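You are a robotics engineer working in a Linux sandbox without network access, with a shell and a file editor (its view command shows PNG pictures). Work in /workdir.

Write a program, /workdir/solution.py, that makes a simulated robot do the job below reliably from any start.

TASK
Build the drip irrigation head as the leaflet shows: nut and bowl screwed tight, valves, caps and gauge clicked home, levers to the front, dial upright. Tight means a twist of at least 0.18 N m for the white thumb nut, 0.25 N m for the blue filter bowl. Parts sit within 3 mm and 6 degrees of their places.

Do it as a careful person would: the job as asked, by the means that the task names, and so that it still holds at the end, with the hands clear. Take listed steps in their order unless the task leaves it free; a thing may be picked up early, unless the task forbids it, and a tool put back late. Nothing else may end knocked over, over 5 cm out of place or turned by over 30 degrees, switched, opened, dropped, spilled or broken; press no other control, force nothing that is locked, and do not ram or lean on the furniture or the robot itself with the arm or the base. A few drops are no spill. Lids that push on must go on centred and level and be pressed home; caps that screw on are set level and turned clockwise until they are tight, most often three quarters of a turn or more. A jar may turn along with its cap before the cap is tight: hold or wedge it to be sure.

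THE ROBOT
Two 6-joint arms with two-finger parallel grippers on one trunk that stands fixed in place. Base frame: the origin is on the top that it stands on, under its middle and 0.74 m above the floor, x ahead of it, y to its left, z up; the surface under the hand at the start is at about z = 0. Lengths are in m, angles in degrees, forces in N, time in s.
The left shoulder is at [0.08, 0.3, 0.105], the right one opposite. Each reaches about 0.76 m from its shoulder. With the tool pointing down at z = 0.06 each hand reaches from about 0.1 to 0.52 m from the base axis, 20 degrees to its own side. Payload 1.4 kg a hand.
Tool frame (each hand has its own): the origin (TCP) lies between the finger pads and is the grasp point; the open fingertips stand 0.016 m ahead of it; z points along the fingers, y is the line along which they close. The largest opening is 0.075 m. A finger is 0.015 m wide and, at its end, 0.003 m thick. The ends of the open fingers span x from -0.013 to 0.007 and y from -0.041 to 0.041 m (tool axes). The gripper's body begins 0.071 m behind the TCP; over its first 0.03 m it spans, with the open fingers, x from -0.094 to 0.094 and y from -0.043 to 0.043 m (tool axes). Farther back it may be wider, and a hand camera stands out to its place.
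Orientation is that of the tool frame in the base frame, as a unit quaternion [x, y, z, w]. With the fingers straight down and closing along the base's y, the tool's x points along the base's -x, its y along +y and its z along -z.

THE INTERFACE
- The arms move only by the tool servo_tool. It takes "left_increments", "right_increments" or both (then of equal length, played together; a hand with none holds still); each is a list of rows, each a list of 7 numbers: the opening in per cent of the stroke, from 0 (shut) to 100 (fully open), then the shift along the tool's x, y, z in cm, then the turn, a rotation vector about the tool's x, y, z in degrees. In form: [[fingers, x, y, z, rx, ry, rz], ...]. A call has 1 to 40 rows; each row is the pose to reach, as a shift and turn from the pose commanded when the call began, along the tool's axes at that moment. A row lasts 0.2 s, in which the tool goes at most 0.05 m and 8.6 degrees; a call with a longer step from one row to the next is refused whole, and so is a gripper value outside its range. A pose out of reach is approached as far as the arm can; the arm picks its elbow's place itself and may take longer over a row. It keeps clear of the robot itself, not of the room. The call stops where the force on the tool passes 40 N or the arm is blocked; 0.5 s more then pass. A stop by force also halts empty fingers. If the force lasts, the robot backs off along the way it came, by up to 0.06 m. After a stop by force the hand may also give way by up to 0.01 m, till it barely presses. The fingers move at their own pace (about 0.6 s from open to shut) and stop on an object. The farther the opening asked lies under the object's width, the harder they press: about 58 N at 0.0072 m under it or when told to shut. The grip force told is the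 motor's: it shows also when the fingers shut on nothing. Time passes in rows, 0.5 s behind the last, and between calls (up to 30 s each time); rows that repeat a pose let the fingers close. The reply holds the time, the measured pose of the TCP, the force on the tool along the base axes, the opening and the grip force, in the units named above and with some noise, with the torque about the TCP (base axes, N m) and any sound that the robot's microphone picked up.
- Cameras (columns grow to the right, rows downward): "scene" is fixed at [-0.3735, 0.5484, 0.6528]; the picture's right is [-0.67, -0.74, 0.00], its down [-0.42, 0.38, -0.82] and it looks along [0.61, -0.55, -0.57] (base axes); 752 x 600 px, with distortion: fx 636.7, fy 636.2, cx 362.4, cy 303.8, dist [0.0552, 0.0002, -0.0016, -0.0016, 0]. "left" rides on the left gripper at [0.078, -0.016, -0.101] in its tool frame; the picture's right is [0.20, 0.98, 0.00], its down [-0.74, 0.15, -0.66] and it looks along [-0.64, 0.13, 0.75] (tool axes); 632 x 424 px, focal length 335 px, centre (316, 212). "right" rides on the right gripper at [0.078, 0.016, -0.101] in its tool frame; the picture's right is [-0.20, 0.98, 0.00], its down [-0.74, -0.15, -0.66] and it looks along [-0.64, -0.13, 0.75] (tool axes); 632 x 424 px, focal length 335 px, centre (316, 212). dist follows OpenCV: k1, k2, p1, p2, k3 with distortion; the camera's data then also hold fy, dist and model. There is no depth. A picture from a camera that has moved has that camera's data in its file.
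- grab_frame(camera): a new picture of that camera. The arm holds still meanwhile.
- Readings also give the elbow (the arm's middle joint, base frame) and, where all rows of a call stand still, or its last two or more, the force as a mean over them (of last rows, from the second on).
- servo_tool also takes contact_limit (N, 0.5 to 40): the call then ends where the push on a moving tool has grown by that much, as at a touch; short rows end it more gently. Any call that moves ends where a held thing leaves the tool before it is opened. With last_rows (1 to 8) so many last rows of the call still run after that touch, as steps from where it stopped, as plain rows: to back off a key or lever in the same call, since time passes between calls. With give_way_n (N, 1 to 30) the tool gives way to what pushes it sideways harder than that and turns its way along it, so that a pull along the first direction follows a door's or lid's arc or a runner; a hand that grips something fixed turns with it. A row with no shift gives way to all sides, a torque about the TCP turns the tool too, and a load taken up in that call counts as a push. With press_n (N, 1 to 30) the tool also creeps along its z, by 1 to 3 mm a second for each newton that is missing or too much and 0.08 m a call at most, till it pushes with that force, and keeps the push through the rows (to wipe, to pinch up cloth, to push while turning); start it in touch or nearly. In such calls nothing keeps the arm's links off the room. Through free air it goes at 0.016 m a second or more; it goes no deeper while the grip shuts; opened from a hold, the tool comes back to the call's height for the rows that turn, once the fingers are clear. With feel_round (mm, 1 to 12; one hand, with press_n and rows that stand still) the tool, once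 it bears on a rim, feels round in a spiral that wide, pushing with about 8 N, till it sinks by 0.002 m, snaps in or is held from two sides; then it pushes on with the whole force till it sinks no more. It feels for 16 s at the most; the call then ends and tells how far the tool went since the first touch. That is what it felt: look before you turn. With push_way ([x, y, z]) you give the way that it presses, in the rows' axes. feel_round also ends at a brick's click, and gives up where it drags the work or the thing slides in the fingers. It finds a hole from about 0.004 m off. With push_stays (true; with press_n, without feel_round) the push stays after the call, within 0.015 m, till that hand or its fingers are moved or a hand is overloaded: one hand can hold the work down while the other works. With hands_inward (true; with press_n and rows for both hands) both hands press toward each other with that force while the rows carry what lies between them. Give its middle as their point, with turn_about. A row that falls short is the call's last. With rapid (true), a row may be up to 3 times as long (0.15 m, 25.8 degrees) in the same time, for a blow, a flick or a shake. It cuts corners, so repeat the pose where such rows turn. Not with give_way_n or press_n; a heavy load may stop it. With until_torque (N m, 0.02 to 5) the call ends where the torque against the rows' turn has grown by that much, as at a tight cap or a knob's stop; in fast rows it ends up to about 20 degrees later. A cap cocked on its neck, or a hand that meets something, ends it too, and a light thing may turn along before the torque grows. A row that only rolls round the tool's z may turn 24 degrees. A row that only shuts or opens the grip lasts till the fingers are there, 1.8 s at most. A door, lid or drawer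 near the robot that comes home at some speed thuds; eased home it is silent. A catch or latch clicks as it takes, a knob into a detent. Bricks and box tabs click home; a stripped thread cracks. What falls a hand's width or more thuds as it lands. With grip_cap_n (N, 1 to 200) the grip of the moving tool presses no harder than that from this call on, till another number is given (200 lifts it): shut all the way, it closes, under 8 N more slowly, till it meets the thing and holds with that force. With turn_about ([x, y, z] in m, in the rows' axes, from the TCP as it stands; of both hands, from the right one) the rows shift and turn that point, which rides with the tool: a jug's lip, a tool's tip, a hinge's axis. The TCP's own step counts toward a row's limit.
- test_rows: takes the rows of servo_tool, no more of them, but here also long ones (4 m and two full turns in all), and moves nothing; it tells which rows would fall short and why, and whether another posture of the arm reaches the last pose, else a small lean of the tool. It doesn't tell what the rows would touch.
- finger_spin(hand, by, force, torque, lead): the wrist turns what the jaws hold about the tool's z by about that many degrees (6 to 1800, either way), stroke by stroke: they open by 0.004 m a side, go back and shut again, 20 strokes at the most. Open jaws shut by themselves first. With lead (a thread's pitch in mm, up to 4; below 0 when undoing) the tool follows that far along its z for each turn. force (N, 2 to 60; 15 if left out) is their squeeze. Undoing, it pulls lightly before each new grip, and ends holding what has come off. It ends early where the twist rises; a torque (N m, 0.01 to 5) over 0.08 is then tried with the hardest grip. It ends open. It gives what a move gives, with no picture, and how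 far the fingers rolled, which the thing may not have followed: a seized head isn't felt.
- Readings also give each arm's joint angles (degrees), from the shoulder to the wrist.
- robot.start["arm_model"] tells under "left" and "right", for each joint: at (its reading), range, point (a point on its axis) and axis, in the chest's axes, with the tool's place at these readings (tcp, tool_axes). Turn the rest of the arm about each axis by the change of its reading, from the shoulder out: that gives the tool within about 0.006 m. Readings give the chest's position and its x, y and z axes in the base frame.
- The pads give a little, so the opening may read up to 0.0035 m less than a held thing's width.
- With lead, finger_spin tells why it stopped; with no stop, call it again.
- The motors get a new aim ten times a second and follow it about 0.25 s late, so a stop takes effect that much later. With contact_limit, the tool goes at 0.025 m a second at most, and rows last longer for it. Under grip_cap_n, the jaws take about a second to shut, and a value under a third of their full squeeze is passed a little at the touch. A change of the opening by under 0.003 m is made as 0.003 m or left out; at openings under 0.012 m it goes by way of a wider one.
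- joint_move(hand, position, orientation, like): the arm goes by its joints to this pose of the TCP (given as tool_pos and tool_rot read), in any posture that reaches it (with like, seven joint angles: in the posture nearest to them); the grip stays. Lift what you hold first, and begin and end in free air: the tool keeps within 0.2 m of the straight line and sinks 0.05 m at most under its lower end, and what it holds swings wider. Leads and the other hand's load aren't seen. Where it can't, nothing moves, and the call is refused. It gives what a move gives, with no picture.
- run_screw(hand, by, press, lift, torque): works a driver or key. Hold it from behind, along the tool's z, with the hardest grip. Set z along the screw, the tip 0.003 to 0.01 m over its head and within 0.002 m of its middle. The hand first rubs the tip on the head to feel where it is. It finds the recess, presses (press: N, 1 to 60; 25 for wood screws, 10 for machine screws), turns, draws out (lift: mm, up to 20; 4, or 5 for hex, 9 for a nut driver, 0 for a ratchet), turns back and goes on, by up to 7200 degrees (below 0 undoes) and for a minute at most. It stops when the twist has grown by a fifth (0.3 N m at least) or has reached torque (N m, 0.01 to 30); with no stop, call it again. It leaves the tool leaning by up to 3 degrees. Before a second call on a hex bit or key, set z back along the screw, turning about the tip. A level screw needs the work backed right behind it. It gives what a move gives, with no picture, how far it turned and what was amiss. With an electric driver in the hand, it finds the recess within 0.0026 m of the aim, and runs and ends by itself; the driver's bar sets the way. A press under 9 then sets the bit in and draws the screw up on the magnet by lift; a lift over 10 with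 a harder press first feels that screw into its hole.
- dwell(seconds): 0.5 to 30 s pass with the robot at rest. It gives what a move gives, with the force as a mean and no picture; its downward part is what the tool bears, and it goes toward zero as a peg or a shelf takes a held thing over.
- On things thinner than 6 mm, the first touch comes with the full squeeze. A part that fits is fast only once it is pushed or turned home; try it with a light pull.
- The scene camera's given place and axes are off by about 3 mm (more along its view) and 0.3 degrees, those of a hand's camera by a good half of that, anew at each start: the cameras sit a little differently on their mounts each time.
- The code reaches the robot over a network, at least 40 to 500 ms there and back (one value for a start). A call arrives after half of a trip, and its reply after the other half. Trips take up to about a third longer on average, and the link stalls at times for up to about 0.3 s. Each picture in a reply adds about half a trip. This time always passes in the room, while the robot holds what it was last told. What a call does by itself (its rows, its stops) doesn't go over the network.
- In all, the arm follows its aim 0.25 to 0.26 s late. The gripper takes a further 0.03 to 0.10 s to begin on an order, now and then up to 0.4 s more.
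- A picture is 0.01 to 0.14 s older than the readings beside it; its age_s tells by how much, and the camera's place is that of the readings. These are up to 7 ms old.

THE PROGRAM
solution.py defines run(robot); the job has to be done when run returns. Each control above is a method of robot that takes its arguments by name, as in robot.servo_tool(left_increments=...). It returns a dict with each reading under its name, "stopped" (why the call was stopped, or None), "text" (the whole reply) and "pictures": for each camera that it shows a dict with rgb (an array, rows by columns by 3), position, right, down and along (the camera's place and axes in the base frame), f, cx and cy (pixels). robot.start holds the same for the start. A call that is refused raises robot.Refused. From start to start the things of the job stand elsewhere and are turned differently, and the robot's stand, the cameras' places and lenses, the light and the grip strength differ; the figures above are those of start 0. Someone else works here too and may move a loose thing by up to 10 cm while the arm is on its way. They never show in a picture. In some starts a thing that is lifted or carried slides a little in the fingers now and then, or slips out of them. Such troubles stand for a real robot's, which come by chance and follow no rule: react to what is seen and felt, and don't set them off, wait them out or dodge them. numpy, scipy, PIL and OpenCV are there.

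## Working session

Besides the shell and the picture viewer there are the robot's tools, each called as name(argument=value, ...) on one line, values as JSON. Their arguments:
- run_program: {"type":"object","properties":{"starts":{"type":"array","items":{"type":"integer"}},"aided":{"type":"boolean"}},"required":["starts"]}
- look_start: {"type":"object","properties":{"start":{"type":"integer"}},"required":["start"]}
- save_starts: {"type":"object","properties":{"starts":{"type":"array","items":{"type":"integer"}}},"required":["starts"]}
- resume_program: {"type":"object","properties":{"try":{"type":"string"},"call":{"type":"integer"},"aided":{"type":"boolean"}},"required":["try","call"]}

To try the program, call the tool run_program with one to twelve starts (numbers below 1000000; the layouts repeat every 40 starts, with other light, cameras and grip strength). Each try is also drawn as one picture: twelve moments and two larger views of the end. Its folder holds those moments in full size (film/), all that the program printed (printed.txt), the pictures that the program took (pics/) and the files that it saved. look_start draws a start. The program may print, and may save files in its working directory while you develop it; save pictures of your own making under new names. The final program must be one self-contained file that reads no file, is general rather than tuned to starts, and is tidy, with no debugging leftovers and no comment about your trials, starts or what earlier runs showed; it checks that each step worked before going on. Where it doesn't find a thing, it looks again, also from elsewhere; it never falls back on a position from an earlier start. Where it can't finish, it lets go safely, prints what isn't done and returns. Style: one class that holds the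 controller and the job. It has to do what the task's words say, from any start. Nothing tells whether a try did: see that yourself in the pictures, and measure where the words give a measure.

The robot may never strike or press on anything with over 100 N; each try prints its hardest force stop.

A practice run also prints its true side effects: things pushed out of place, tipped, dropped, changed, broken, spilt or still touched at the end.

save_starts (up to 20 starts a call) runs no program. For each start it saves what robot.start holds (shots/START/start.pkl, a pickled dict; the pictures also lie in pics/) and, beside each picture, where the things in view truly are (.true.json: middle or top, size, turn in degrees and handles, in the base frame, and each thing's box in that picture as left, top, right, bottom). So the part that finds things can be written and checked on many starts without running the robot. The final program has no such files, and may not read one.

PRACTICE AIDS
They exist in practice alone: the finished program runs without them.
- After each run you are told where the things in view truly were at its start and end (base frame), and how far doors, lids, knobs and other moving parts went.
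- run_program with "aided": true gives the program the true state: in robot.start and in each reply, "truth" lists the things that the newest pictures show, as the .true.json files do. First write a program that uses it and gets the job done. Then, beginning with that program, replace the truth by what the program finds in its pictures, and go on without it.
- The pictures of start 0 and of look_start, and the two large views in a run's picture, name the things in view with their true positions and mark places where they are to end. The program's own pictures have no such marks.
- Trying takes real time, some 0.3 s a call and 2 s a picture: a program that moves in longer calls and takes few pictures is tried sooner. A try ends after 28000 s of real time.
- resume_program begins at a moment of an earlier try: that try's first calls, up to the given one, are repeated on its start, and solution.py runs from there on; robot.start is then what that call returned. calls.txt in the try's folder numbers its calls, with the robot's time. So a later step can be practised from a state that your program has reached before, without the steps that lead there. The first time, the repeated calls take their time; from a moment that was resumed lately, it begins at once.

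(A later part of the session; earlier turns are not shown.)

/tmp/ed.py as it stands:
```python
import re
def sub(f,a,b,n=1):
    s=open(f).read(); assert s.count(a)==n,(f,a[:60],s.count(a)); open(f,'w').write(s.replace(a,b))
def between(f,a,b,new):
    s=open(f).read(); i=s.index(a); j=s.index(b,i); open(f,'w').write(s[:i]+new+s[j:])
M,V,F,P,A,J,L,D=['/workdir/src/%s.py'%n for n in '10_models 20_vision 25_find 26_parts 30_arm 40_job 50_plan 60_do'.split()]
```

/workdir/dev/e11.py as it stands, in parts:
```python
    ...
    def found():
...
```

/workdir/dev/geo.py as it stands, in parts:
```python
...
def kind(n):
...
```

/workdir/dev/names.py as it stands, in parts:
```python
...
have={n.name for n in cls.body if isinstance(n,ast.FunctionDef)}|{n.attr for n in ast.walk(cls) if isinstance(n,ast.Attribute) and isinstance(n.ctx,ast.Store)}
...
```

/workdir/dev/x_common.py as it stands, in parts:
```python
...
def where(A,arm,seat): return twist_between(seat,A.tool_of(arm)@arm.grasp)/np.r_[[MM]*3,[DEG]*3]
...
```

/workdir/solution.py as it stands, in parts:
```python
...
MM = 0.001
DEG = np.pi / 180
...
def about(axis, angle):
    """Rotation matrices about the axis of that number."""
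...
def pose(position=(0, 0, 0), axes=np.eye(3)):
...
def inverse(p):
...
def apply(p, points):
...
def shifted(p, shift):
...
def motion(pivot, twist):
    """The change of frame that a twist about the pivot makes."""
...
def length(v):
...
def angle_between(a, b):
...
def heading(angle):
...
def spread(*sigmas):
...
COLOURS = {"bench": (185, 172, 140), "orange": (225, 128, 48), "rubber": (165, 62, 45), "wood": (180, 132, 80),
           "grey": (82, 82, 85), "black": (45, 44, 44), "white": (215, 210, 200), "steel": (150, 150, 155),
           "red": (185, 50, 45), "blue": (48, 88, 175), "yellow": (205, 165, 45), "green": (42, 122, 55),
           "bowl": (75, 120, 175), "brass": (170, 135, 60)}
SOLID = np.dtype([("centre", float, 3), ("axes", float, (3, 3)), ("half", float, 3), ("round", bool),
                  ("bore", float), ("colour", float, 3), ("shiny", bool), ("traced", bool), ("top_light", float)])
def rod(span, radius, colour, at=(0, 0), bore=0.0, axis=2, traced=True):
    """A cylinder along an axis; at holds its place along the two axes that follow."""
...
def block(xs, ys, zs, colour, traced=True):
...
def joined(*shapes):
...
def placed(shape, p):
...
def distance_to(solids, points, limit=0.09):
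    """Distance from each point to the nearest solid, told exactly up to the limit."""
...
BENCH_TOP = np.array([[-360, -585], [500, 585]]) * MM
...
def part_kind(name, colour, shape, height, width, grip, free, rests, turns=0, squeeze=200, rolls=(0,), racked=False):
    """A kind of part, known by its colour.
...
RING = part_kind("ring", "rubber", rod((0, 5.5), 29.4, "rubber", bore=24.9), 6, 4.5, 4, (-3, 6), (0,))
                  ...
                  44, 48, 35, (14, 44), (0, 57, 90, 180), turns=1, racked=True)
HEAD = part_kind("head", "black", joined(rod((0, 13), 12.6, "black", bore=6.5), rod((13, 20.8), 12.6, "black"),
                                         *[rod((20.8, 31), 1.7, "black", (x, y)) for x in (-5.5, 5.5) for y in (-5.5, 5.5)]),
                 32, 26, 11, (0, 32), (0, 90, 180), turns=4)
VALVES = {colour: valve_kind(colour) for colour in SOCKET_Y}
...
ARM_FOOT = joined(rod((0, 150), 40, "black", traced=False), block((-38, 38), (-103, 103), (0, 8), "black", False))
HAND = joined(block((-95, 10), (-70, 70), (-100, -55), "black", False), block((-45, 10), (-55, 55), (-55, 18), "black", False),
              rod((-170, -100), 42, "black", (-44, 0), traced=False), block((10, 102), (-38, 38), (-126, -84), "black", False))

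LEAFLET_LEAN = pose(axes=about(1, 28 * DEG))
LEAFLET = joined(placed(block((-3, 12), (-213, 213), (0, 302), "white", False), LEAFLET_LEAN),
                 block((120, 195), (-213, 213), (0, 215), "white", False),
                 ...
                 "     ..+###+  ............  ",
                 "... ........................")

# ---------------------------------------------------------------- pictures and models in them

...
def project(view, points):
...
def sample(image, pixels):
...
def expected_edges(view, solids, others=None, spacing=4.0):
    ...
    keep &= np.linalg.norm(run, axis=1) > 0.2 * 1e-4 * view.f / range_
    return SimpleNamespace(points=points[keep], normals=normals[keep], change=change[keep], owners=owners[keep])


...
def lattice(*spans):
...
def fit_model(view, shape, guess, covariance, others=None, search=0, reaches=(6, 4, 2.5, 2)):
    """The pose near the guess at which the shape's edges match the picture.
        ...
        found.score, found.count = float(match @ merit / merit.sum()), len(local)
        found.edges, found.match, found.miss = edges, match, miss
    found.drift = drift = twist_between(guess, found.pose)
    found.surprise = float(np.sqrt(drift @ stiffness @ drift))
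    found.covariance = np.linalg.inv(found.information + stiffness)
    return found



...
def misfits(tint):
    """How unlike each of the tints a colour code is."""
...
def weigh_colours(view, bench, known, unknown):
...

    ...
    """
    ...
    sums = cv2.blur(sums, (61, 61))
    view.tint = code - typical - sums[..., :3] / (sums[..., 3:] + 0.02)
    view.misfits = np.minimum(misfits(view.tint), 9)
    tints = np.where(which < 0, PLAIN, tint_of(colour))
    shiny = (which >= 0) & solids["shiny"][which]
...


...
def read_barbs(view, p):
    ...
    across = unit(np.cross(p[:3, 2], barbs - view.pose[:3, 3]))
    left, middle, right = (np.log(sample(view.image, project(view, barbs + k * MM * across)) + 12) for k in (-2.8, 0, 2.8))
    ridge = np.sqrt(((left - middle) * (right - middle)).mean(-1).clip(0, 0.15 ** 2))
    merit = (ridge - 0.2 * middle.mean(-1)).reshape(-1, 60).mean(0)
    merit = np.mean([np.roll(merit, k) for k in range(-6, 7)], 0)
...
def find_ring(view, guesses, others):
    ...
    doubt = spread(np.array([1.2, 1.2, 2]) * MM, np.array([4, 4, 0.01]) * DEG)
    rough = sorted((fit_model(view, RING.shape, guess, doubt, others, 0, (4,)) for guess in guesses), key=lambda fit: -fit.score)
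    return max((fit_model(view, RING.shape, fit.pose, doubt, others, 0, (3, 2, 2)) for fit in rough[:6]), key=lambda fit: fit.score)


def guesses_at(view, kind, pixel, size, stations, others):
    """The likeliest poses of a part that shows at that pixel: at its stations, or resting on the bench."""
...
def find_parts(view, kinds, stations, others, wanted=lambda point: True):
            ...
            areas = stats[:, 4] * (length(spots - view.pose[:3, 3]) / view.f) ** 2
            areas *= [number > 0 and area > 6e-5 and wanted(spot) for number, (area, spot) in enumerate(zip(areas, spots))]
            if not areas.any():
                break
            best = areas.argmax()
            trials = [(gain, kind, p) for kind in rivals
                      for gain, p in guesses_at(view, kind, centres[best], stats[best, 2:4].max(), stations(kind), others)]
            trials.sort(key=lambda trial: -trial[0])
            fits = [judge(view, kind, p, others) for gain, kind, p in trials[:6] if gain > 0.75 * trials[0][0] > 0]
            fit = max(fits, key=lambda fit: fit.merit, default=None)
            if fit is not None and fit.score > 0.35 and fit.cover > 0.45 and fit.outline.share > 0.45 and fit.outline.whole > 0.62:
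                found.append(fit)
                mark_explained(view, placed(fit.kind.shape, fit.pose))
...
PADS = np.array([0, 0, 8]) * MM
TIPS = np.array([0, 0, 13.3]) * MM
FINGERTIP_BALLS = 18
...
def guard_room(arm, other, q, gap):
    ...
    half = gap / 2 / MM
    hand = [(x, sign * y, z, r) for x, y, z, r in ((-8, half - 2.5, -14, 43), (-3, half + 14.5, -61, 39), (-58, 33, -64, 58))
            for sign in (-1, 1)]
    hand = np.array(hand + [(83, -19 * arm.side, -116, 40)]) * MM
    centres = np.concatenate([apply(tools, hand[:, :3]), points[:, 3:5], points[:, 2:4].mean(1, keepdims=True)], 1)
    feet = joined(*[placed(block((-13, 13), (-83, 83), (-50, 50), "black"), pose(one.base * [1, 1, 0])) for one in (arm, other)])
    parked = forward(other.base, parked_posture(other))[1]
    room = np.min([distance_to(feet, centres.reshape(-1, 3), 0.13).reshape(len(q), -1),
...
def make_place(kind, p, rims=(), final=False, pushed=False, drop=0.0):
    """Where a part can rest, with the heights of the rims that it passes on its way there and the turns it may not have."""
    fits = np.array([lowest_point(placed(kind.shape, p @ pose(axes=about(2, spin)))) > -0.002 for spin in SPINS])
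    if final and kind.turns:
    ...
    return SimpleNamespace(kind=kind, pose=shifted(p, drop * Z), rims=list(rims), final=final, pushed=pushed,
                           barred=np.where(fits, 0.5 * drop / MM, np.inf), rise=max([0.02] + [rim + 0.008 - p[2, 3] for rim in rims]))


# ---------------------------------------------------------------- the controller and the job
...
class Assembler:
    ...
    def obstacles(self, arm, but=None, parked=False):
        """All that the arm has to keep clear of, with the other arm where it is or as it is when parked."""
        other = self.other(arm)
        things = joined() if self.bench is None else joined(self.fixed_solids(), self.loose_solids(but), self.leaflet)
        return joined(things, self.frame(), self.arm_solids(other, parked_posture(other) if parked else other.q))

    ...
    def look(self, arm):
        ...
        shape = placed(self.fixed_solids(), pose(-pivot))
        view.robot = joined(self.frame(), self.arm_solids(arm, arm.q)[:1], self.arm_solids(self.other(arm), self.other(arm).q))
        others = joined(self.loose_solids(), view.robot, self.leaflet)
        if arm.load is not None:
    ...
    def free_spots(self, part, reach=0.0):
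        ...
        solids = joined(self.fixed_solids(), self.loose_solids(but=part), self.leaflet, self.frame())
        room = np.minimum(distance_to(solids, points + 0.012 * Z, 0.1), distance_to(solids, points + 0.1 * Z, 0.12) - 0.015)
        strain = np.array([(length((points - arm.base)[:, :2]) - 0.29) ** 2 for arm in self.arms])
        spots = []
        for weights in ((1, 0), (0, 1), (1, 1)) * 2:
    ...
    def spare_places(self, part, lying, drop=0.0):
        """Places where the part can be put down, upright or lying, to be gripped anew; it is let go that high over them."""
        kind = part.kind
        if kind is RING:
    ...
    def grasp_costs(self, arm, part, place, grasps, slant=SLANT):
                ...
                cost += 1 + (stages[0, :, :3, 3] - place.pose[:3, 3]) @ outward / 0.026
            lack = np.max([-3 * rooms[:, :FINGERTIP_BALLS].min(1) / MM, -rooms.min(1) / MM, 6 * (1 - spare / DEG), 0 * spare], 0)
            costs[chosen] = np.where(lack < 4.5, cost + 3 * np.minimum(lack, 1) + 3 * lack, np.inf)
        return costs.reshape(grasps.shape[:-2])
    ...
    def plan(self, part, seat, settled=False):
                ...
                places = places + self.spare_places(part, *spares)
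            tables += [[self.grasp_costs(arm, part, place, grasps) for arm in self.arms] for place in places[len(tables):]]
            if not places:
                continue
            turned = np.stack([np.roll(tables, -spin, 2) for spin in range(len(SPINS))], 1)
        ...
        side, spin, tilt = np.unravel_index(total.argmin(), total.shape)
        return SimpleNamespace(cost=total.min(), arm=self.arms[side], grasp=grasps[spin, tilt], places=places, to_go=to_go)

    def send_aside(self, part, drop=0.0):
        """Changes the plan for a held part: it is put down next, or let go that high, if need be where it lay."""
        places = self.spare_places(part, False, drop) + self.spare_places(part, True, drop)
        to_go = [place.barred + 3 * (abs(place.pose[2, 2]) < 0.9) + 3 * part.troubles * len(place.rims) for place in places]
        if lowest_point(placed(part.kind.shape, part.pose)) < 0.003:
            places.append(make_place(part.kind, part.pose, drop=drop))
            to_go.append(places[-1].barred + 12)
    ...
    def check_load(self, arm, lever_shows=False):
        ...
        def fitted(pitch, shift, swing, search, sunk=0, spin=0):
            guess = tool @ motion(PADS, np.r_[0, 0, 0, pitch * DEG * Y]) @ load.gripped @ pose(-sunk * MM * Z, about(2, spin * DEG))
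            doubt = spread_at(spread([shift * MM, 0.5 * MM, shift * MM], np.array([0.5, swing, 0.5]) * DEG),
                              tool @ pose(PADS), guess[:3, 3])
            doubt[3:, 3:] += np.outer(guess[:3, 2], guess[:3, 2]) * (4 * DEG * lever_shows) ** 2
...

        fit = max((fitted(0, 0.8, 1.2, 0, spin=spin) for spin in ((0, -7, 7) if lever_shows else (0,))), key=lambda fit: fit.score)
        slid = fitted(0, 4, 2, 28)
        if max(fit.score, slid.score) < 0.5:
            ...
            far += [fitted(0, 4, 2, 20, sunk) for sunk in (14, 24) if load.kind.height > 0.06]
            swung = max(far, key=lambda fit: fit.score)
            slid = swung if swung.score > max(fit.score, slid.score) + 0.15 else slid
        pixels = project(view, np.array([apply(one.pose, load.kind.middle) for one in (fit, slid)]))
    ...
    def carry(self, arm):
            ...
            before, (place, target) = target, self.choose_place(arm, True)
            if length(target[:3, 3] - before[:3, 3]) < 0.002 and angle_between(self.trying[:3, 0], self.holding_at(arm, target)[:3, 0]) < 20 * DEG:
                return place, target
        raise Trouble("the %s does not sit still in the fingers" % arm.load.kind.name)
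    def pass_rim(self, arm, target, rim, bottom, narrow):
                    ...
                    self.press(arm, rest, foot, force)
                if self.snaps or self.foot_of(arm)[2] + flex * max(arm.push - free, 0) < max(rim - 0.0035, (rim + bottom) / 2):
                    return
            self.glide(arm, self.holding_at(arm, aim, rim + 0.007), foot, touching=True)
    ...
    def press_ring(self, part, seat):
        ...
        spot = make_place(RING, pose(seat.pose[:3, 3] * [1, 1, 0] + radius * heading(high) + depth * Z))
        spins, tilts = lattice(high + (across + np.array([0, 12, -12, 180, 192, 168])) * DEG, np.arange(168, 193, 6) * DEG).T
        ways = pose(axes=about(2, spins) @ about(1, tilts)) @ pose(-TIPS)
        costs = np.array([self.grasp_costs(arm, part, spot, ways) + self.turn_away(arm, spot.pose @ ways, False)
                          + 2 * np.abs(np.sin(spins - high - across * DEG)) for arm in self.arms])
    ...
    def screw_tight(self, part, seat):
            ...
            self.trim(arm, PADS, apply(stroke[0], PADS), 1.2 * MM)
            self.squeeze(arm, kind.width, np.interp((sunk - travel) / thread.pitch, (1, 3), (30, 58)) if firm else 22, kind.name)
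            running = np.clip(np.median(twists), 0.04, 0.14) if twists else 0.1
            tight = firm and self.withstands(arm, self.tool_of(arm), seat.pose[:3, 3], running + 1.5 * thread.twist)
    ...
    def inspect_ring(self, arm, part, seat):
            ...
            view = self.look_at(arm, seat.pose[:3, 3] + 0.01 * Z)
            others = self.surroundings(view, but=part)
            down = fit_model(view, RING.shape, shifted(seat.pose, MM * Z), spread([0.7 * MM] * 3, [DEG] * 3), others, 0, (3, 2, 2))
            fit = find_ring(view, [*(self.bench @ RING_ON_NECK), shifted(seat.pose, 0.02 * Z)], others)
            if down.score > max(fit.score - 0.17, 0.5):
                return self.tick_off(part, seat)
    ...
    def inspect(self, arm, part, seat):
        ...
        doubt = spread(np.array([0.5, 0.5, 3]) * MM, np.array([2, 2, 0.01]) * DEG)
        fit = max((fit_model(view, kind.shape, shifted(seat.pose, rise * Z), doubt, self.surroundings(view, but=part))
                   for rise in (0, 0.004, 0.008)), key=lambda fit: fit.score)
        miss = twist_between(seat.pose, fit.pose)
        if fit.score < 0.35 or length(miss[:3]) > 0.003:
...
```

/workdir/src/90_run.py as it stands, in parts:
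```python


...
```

```bash
cd /workdir && cat > /tmp/t1.py <<'EOF'
exec(open('/tmp/ed.py').read())
sub(M,'''HEAD = part_kind("head", "black", joined(rod((0, 13), 12.6, "black", bore=6.5), rod((13, 20.8), 12.6, "black"),
                                         *[rod((20.8, 31), 1.7, "black", (x, y)) for x in (-5.5, 5.5) for y in (-5.5, 5.5)]),
''','''BARBS = joined(*[rod((20.8, 31), 1.7, "black", (x, y)) for x in (-5.5, 5.5) for y in (-5.5, 5.5)])
HEAD = part_kind("head", "black", joined(rod((0, 13), 12.6, "black", bore=6.5), rod((13, 20.8), 12.6, "black"), BARBS),
''')
sub(M,'''HAND = joined(block((-95, 10), (-70, 70), (-100, -55), "black", False), block((-45, 10), (-55, 55), (-55, 18), "black", False),
              rod((-170, -100), 42, "black", (-44, 0), traced=False), block((10, 102), (-38, 38), (-126, -84), "black", False))
''','''HAND = joined(block((-95, 10), (-70, 70), (-100, -55), "black", False),
              block((-45, 10), (-55, 55), (-55, 18), "black", False),
              rod((-170, -100), 42, "black", (-44, 0), traced=False),
              block((10, 102), (-38, 38), (-126, -84), "black", False))
''')
sub(P,'''    left, middle, right = (np.log(sample(view.image, project(view, barbs + k * MM * across)) + 12) for k in (-2.8, 0, 2.8))
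''','''    left, middle, right = (np.log(sample(view.image, project(view, barbs + k * MM * across)) + 12)
                           for k in (-2.8, 0, 2.8))
''')
sub(P,'''    rough = sorted((fit_model(view, RING.shape, guess, doubt, others, 0, (4,)) for guess in guesses), key=lambda fit: -fit.score)
    return max((fit_model(view, RING.shape, fit.pose, doubt, others, 0, (3, 2, 2)) for fit in rough[:6]), key=lambda fit: fit.score)
''','''    rough = [fit_model(view, RING.shape, guess, doubt, others, 0, (4,)) for guess in guesses]
    rough.sort(key=lambda fit: -fit.score)
    return best_fit(fit_model(view, RING.shape, fit.pose, doubt, others, 0, (3, 2, 2)) for fit in rough[:6])
''')
sub(P,'''            areas *= [number > 0 and area > 6e-5 and wanted(spot) for number, (area, spot) in enumerate(zip(areas, spots))]
''','''            areas[0] = 0
            areas *= [area > 6e-5 and wanted(spot) for area, spot in zip(areas, spots)]
''')
sub(P,'''            best = areas.argmax()
            trials = [(gain, kind, p) for kind in rivals
                      for gain, p in guesses_at(view, kind, centres[best], stats[best, 2:4].max(), stations(kind), others)]
''','''            best = areas.argmax()
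            size = stats[best, 2:4].max()
            trials = [(gain, kind, p) for kind in rivals
                      for gain, p in guesses_at(view, kind, centres[best], size, stations(kind), others)]
''')
sub(P,'''            if fit is not None and fit.score > 0.35 and fit.cover > 0.45 and fit.outline.share > 0.45 and fit.outline.whole > 0.62:
''','''            if (fit is not None and fit.score > 0.35 and fit.cover > 0.45
                    and fit.outline.share > 0.45 and fit.outline.whole > 0.62):
''')
sub(P,'''    view.tint = code - typical - sums[..., :3] / (sums[..., 3:] + 0.02)
    view.misfits = np.minimum(misfits(view.tint), 9)
''','''    view.misfits = np.minimum(misfits(code - typical - sums[..., :3] / (sums[..., 3:] + 0.02)), 9)
''')
sub(A,'''    hand = [(x, sign * y, z, r) for x, y, z, r in ((-8, half - 2.5, -14, 43), (-3, half + 14.5, -61, 39), (-58, 33, -64, 58))
            for sign in (-1, 1)]
''','''    pairs = ((-8, half - 2.5, -14, 43), (-3, half + 14.5, -61, 39), (-58, 33, -64, 58))
    hand = [(x, sign * y, z, r) for x, y, z, r in pairs for sign in (-1, 1)]
''')
sub(A,'''    feet = joined(*[placed(block((-13, 13), (-83, 83), (-50, 50), "black"), pose(one.base * [1, 1, 0])) for one in (arm, other)])
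''','''    foot = block((-13, 13), (-83, 83), (-50, 50), "black")
    feet = joined(*[placed(foot, pose(one.base * [1, 1, 0])) for one in (arm, other)])
''')
sub(A,'''    """Where a part can rest, with the heights of the rims that it passes on its way there and the turns it may not have."""
''','''    """Where a part can rest, with the heights of the rims that it passes on the way and the turns it may not have."""
''')
sub(A,'''                           barred=np.where(fits, 0.5 * drop / MM, np.inf), rise=max([0.02] + [rim + 0.008 - p[2, 3] for rim in rims]))
''','''                           barred=np.where(fits, 0.5 * drop / MM, np.inf),
                           rise=max([0.02] + [rim + 0.008 - p[2, 3] for rim in rims]))
''')
sub(J,'''        view.robot = joined(self.frame(), self.arm_solids(arm, arm.q)[:1], self.arm_solids(self.other(arm), self.other(arm).q))
''','''        other = self.other(arm)
        view.robot = joined(self.frame(), self.arm_solids(arm, arm.q)[:1], self.arm_solids(other, other.q))
''')
sub(L,'''        room = np.minimum(distance_to(solids, points + 0.012 * Z, 0.1), distance_to(solids, points + 0.1 * Z, 0.12) - 0.015)
''','''        room = np.minimum(distance_to(solids, points + 0.012 * Z, 0.1),
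                          distance_to(solids, points + 0.1 * Z, 0.12) - 0.015)
''')
sub(L,'''        """Places where the part can be put down, upright or lying, to be gripped anew; it is let go that high over them."""
''','''        """Places to put the part down at, upright or lying, to be gripped anew; it is let go that high over them."""
''')
sub(L,'''            lack = np.max([-3 * rooms[:, :FINGERTIP_BALLS].min(1) / MM, -rooms.min(1) / MM, 6 * (1 - spare / DEG), 0 * spare], 0)
''','''            lack = np.max([-3 * rooms[:, :FINGERTIP_BALLS].min(1) / MM, -rooms.min(1) / MM, 6 * (1 - spare / DEG)], 0)
            lack = np.maximum(lack, 0)
''')
sub(L,'''            tables += [[self.grasp_costs(arm, part, place, grasps) for arm in self.arms] for place in places[len(tables):]]
''','''            tables += [[self.grasp_costs(arm, part, place, grasps) for arm in self.arms]
                       for place in places[len(tables):]]
''')
sub(L,'''        return SimpleNamespace(cost=total.min(), arm=self.arms[side], grasp=grasps[spin, tilt], places=places, to_go=to_go)
''','''        return SimpleNamespace(cost=total.min(), arm=self.arms[side], grasp=grasps[spin, tilt],
                               places=places, to_go=to_go)
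''')
sub(L,'''        to_go = [place.barred + 3 * (abs(place.pose[2, 2]) < 0.9) + 3 * part.troubles * len(place.rims) for place in places]
''','''        to_go = [place.barred + 3 * (abs(place.pose[2, 2]) < 0.9) + 3 * part.troubles * len(place.rims)
                 for place in places]
''')
sub(D,'''            guess = tool @ motion(PADS, np.r_[0, 0, 0, pitch * DEG * Y]) @ load.gripped @ pose(-sunk * MM * Z, about(2, spin * DEG))
''','''            guess = tool @ motion(PADS, np.r_[0, 0, 0, pitch * DEG * Y]) @ load.gripped
            guess = guess @ pose(-sunk * MM * Z, about(2, spin * DEG))
''')
sub(D,'''        fit = max((fitted(0, 0.8, 1.2, 0, spin=spin) for spin in ((0, -7, 7) if lever_shows else (0,))), key=lambda fit: fit.score)
''','''        fit = best_fit(fitted(0, 0.8, 1.2, 0, spin=spin) for spin in ((0, -7, 7) if lever_shows else (0,)))
''')
sub(D,'''            swung = max(far, key=lambda fit: fit.score)
''','''            swung = best_fit(far)
''')
sub(D,'''            if length(target[:3, 3] - before[:3, 3]) < 0.002 and angle_between(self.trying[:3, 0], self.holding_at(arm, target)[:3, 0]) < 20 * DEG:
''','''            turned = angle_between(self.trying[:3, 0], self.holding_at(arm, target)[:3, 0])
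            if length(target[:3, 3] - before[:3, 3]) < 0.002 and turned < 20 * DEG:
''')
sub(D,'''                if self.snaps or self.foot_of(arm)[2] + flex * max(arm.push - free, 0) < max(rim - 0.0035, (rim + bottom) / 2):
''','''                height = self.foot_of(arm)[2] + flex * max(arm.push - free, 0)
                if self.snaps or height < max(rim - 0.0035, (rim + bottom) / 2):
''')
sub(D,'''        spins, tilts = lattice(high + (across + np.array([0, 12, -12, 180, 192, 168])) * DEG, np.arange(168, 193, 6) * DEG).T
''','''        spins, tilts = lattice(high + (across + np.array([0, 12, -12, 180, 192, 168])) * DEG,
                               np.arange(168, 193, 6) * DEG).T
''')
sub(D,'''            self.squeeze(arm, kind.width, np.interp((sunk - travel) / thread.pitch, (1, 3), (30, 58)) if firm else 22, kind.name)
''','''            force = np.interp((sunk - travel) / thread.pitch, (1, 3), (30, 58)) if firm else 22
            self.squeeze(arm, kind.width, force, kind.name)
''')
sub(D,'''            down = fit_model(view, RING.shape, shifted(seat.pose, MM * Z), spread([0.7 * MM] * 3, [DEG] * 3), others, 0, (3, 2, 2))
''','''            doubt = spread([0.7 * MM] * 3, [DEG] * 3)
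            down = fit_model(view, RING.shape, shifted(seat.pose, MM * Z), doubt, others, 0, (3, 2, 2))
''')
sub(D,'''        fit = max((fit_model(view, kind.shape, shifted(seat.pose, rise * Z), doubt, self.surroundings(view, but=part))
                   for rise in (0, 0.004, 0.008)), key=lambda fit: fit.score)
''','''        others = self.surroundings(view, but=part)
        fit = best_fit(fit_model(view, kind.shape, shifted(seat.pose, rise * Z), doubt, others)
                       for rise in (0, 0.004, 0.008))
''')
sub(V,'''        found.edges, found.match, found.miss = edges, match, miss
''','''        found.edges, found.match, found.miss = edges, match, miss  # dev
''')
sub(V,'''    found.covariance = np.linalg.inv(found.information + stiffness)
    return found

''','''    found.covariance = np.linalg.inv(found.information + stiffness)  # dev
    return found


def best_fit(fits):
    return max(fits, key=lambda fit: fit.score)
''')
sub(V,'''    return SimpleNamespace(points=points[keep], normals=normals[keep], change=change[keep], owners=owners[keep])
''','''    return SimpleNamespace(points=points[keep], normals=normals[keep], change=change[keep])
''')
sub(M,'''                 "... ........................")
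''','''                 "... ........................")

''')
EOF
python3 /tmp/t1.py && python3 dev/build.py final && python3 dev/names.py | grep -v "unused local"; awk 'length>120{print FNR": "length}' solution.py; grep -n -B3 "^# -----" solution.py | cut -c1-80 | head -50; grep -n "owners" dev/*.py | head -3
```

```text
126: 122
198: 122
1742: 122
1915: 122
2017: 122
2124: 121
12-X, Y, Z = np.eye(3)
13-
14-
15:# ---------------------------------------------------------------- poses
--
102-    return change @ covariance @ change.T
103-
104-
105:# ---------------------------------------------------------------- shapes (i
--
295-                 "... ........................")
296-
297-
298:# ---------------------------------------------------------------- pictures 
--
575-    return max(fits, key=lambda fit: fit.score)
576-
577-
578:# ---------------------------------------------------------------- finding t
--
897-    return found
898-
899-
900:# ---------------------------------------------------------------- the arms
--
1142-                           rise=max([0.02] + [rim + 0.008 - p[2, 3] for rim
1143-
1144-
1145:# ---------------------------------------------------------------- the cont
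dev/ba.py:17:            o=W[e.owners]; loc=np.einsum('ni,nij->nj',e.points-o['centre'],o['axes'])
dev/ba.py:24:                o2=w2[e.owners]; p2=o2['centre']+np.einsum('nij,nj->ni',o2['axes'],u*size(o2))
dev/ba2.py:60:            o=W[e.owners]; loc=np.einsum('ni,nij->nj',e.points-o['centre'],o['axes']); inner=o['round']&(np.abs(np.hypot(loc[:,0],loc[:,1])-o['bore'])<1e-6)
```

```bash
cd /workdir && awk 'length>120{print FNR": "$0}' solution.py
```

```text
126:     return np.array([(spans.mean(1), np.eye(3), half, False, 0, COLOURS[colour], colour == "steel", traced, 0.24)], SOLID)
198:     *[block((13.2 * side, 23 * side), (y - 5, y + 5), (7.1, 28.8), "black") for side in (-1, 1) for y in (87, -46, -150)],
1742:         points = apply(self.bench, lattice(*[np.arange(low + 0.12, high - 0.1, 0.025) for low, high in BENCH_TOP.T], [0]))
1915:             if np.isfinite(plan.cost) and plan.arm is arm and length(change[:3]) < 0.02 and length(change[3:]) < 40 * DEG:
2017:         self.set_fingers(arm, 0.013 if part.kind is RING else opening_for(part.kind, inverse(part.grasp)) - 0.002, rows=3)
2124:         path = self.line_to(arm, tool, TIPS) + self.line_to(arm, shifted(tool, 0.01 * steep * heading(high)), TIPS, tool)
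```

```bash
cd /workdir && cat > /tmp/t2.py <<'EOF'
exec(open('/tmp/ed.py').read())
sub(M,'''    return np.array([(spans.mean(1), np.eye(3), half, False, 0, COLOURS[colour], colour == "steel", traced, 0.24)], SOLID)
''','''    centre = spans.mean(1)
    return np.array([(centre, np.eye(3), half, False, 0, COLOURS[colour], colour == "steel", traced, 0.24)], SOLID)
''')
sub(M,'''(7.1, 28.8), "black") for side in (-1, 1) for y in (87, -46, -150)],
''','''(7.1, 28.8), "black")
      for side in (-1, 1) for y in (87, -46, -150)],
''')
sub(L,'''        points = apply(self.bench, lattice(*[np.arange(low + 0.12, high - 0.1, 0.025) for low, high in BENCH_TOP.T], [0]))
''','''        spans = [np.arange(low + 0.12, high - 0.1, 0.025) for low, high in BENCH_TOP.T]
        points = apply(self.bench, lattice(*spans, [0]))
''')
sub(D,'''            if np.isfinite(plan.cost) and plan.arm is arm and length(change[:3]) < 0.02 and length(change[3:]) < 40 * DEG:
''','''            in_place = length(change[:3]) < 0.02 and length(change[3:]) < 40 * DEG
            if np.isfinite(plan.cost) and plan.arm is arm and in_place:
''')
sub(D,'''        self.set_fingers(arm, 0.013 if part.kind is RING else opening_for(part.kind, inverse(part.grasp)) - 0.002, rows=3)
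''','''        opening = 0.013 if part.kind is RING else opening_for(part.kind, inverse(part.grasp)) - 0.002
        self.set_fingers(arm, opening, rows=3)
''')
sub(D,'''        path = self.line_to(arm, tool, TIPS) + self.line_to(arm, shifted(tool, 0.01 * steep * heading(high)), TIPS, tool)
''','''        drawn = shifted(tool, 0.01 * steep * heading(high))
        path = self.line_to(arm, tool, TIPS) + self.line_to(arm, drawn, TIPS, tool)
''')
EOF
python3 /tmp/t2.py && python3 dev/build.py final && python3 dev/names.py | grep -v "unused local"; awk 'length>120{print FNR": "length}' solution.py; cp -r src src_bak_035; cp solution.py v/final_035.py 2>/dev/null; ls v | head -3
```

```text
a.png
b.png
final_035.py
```

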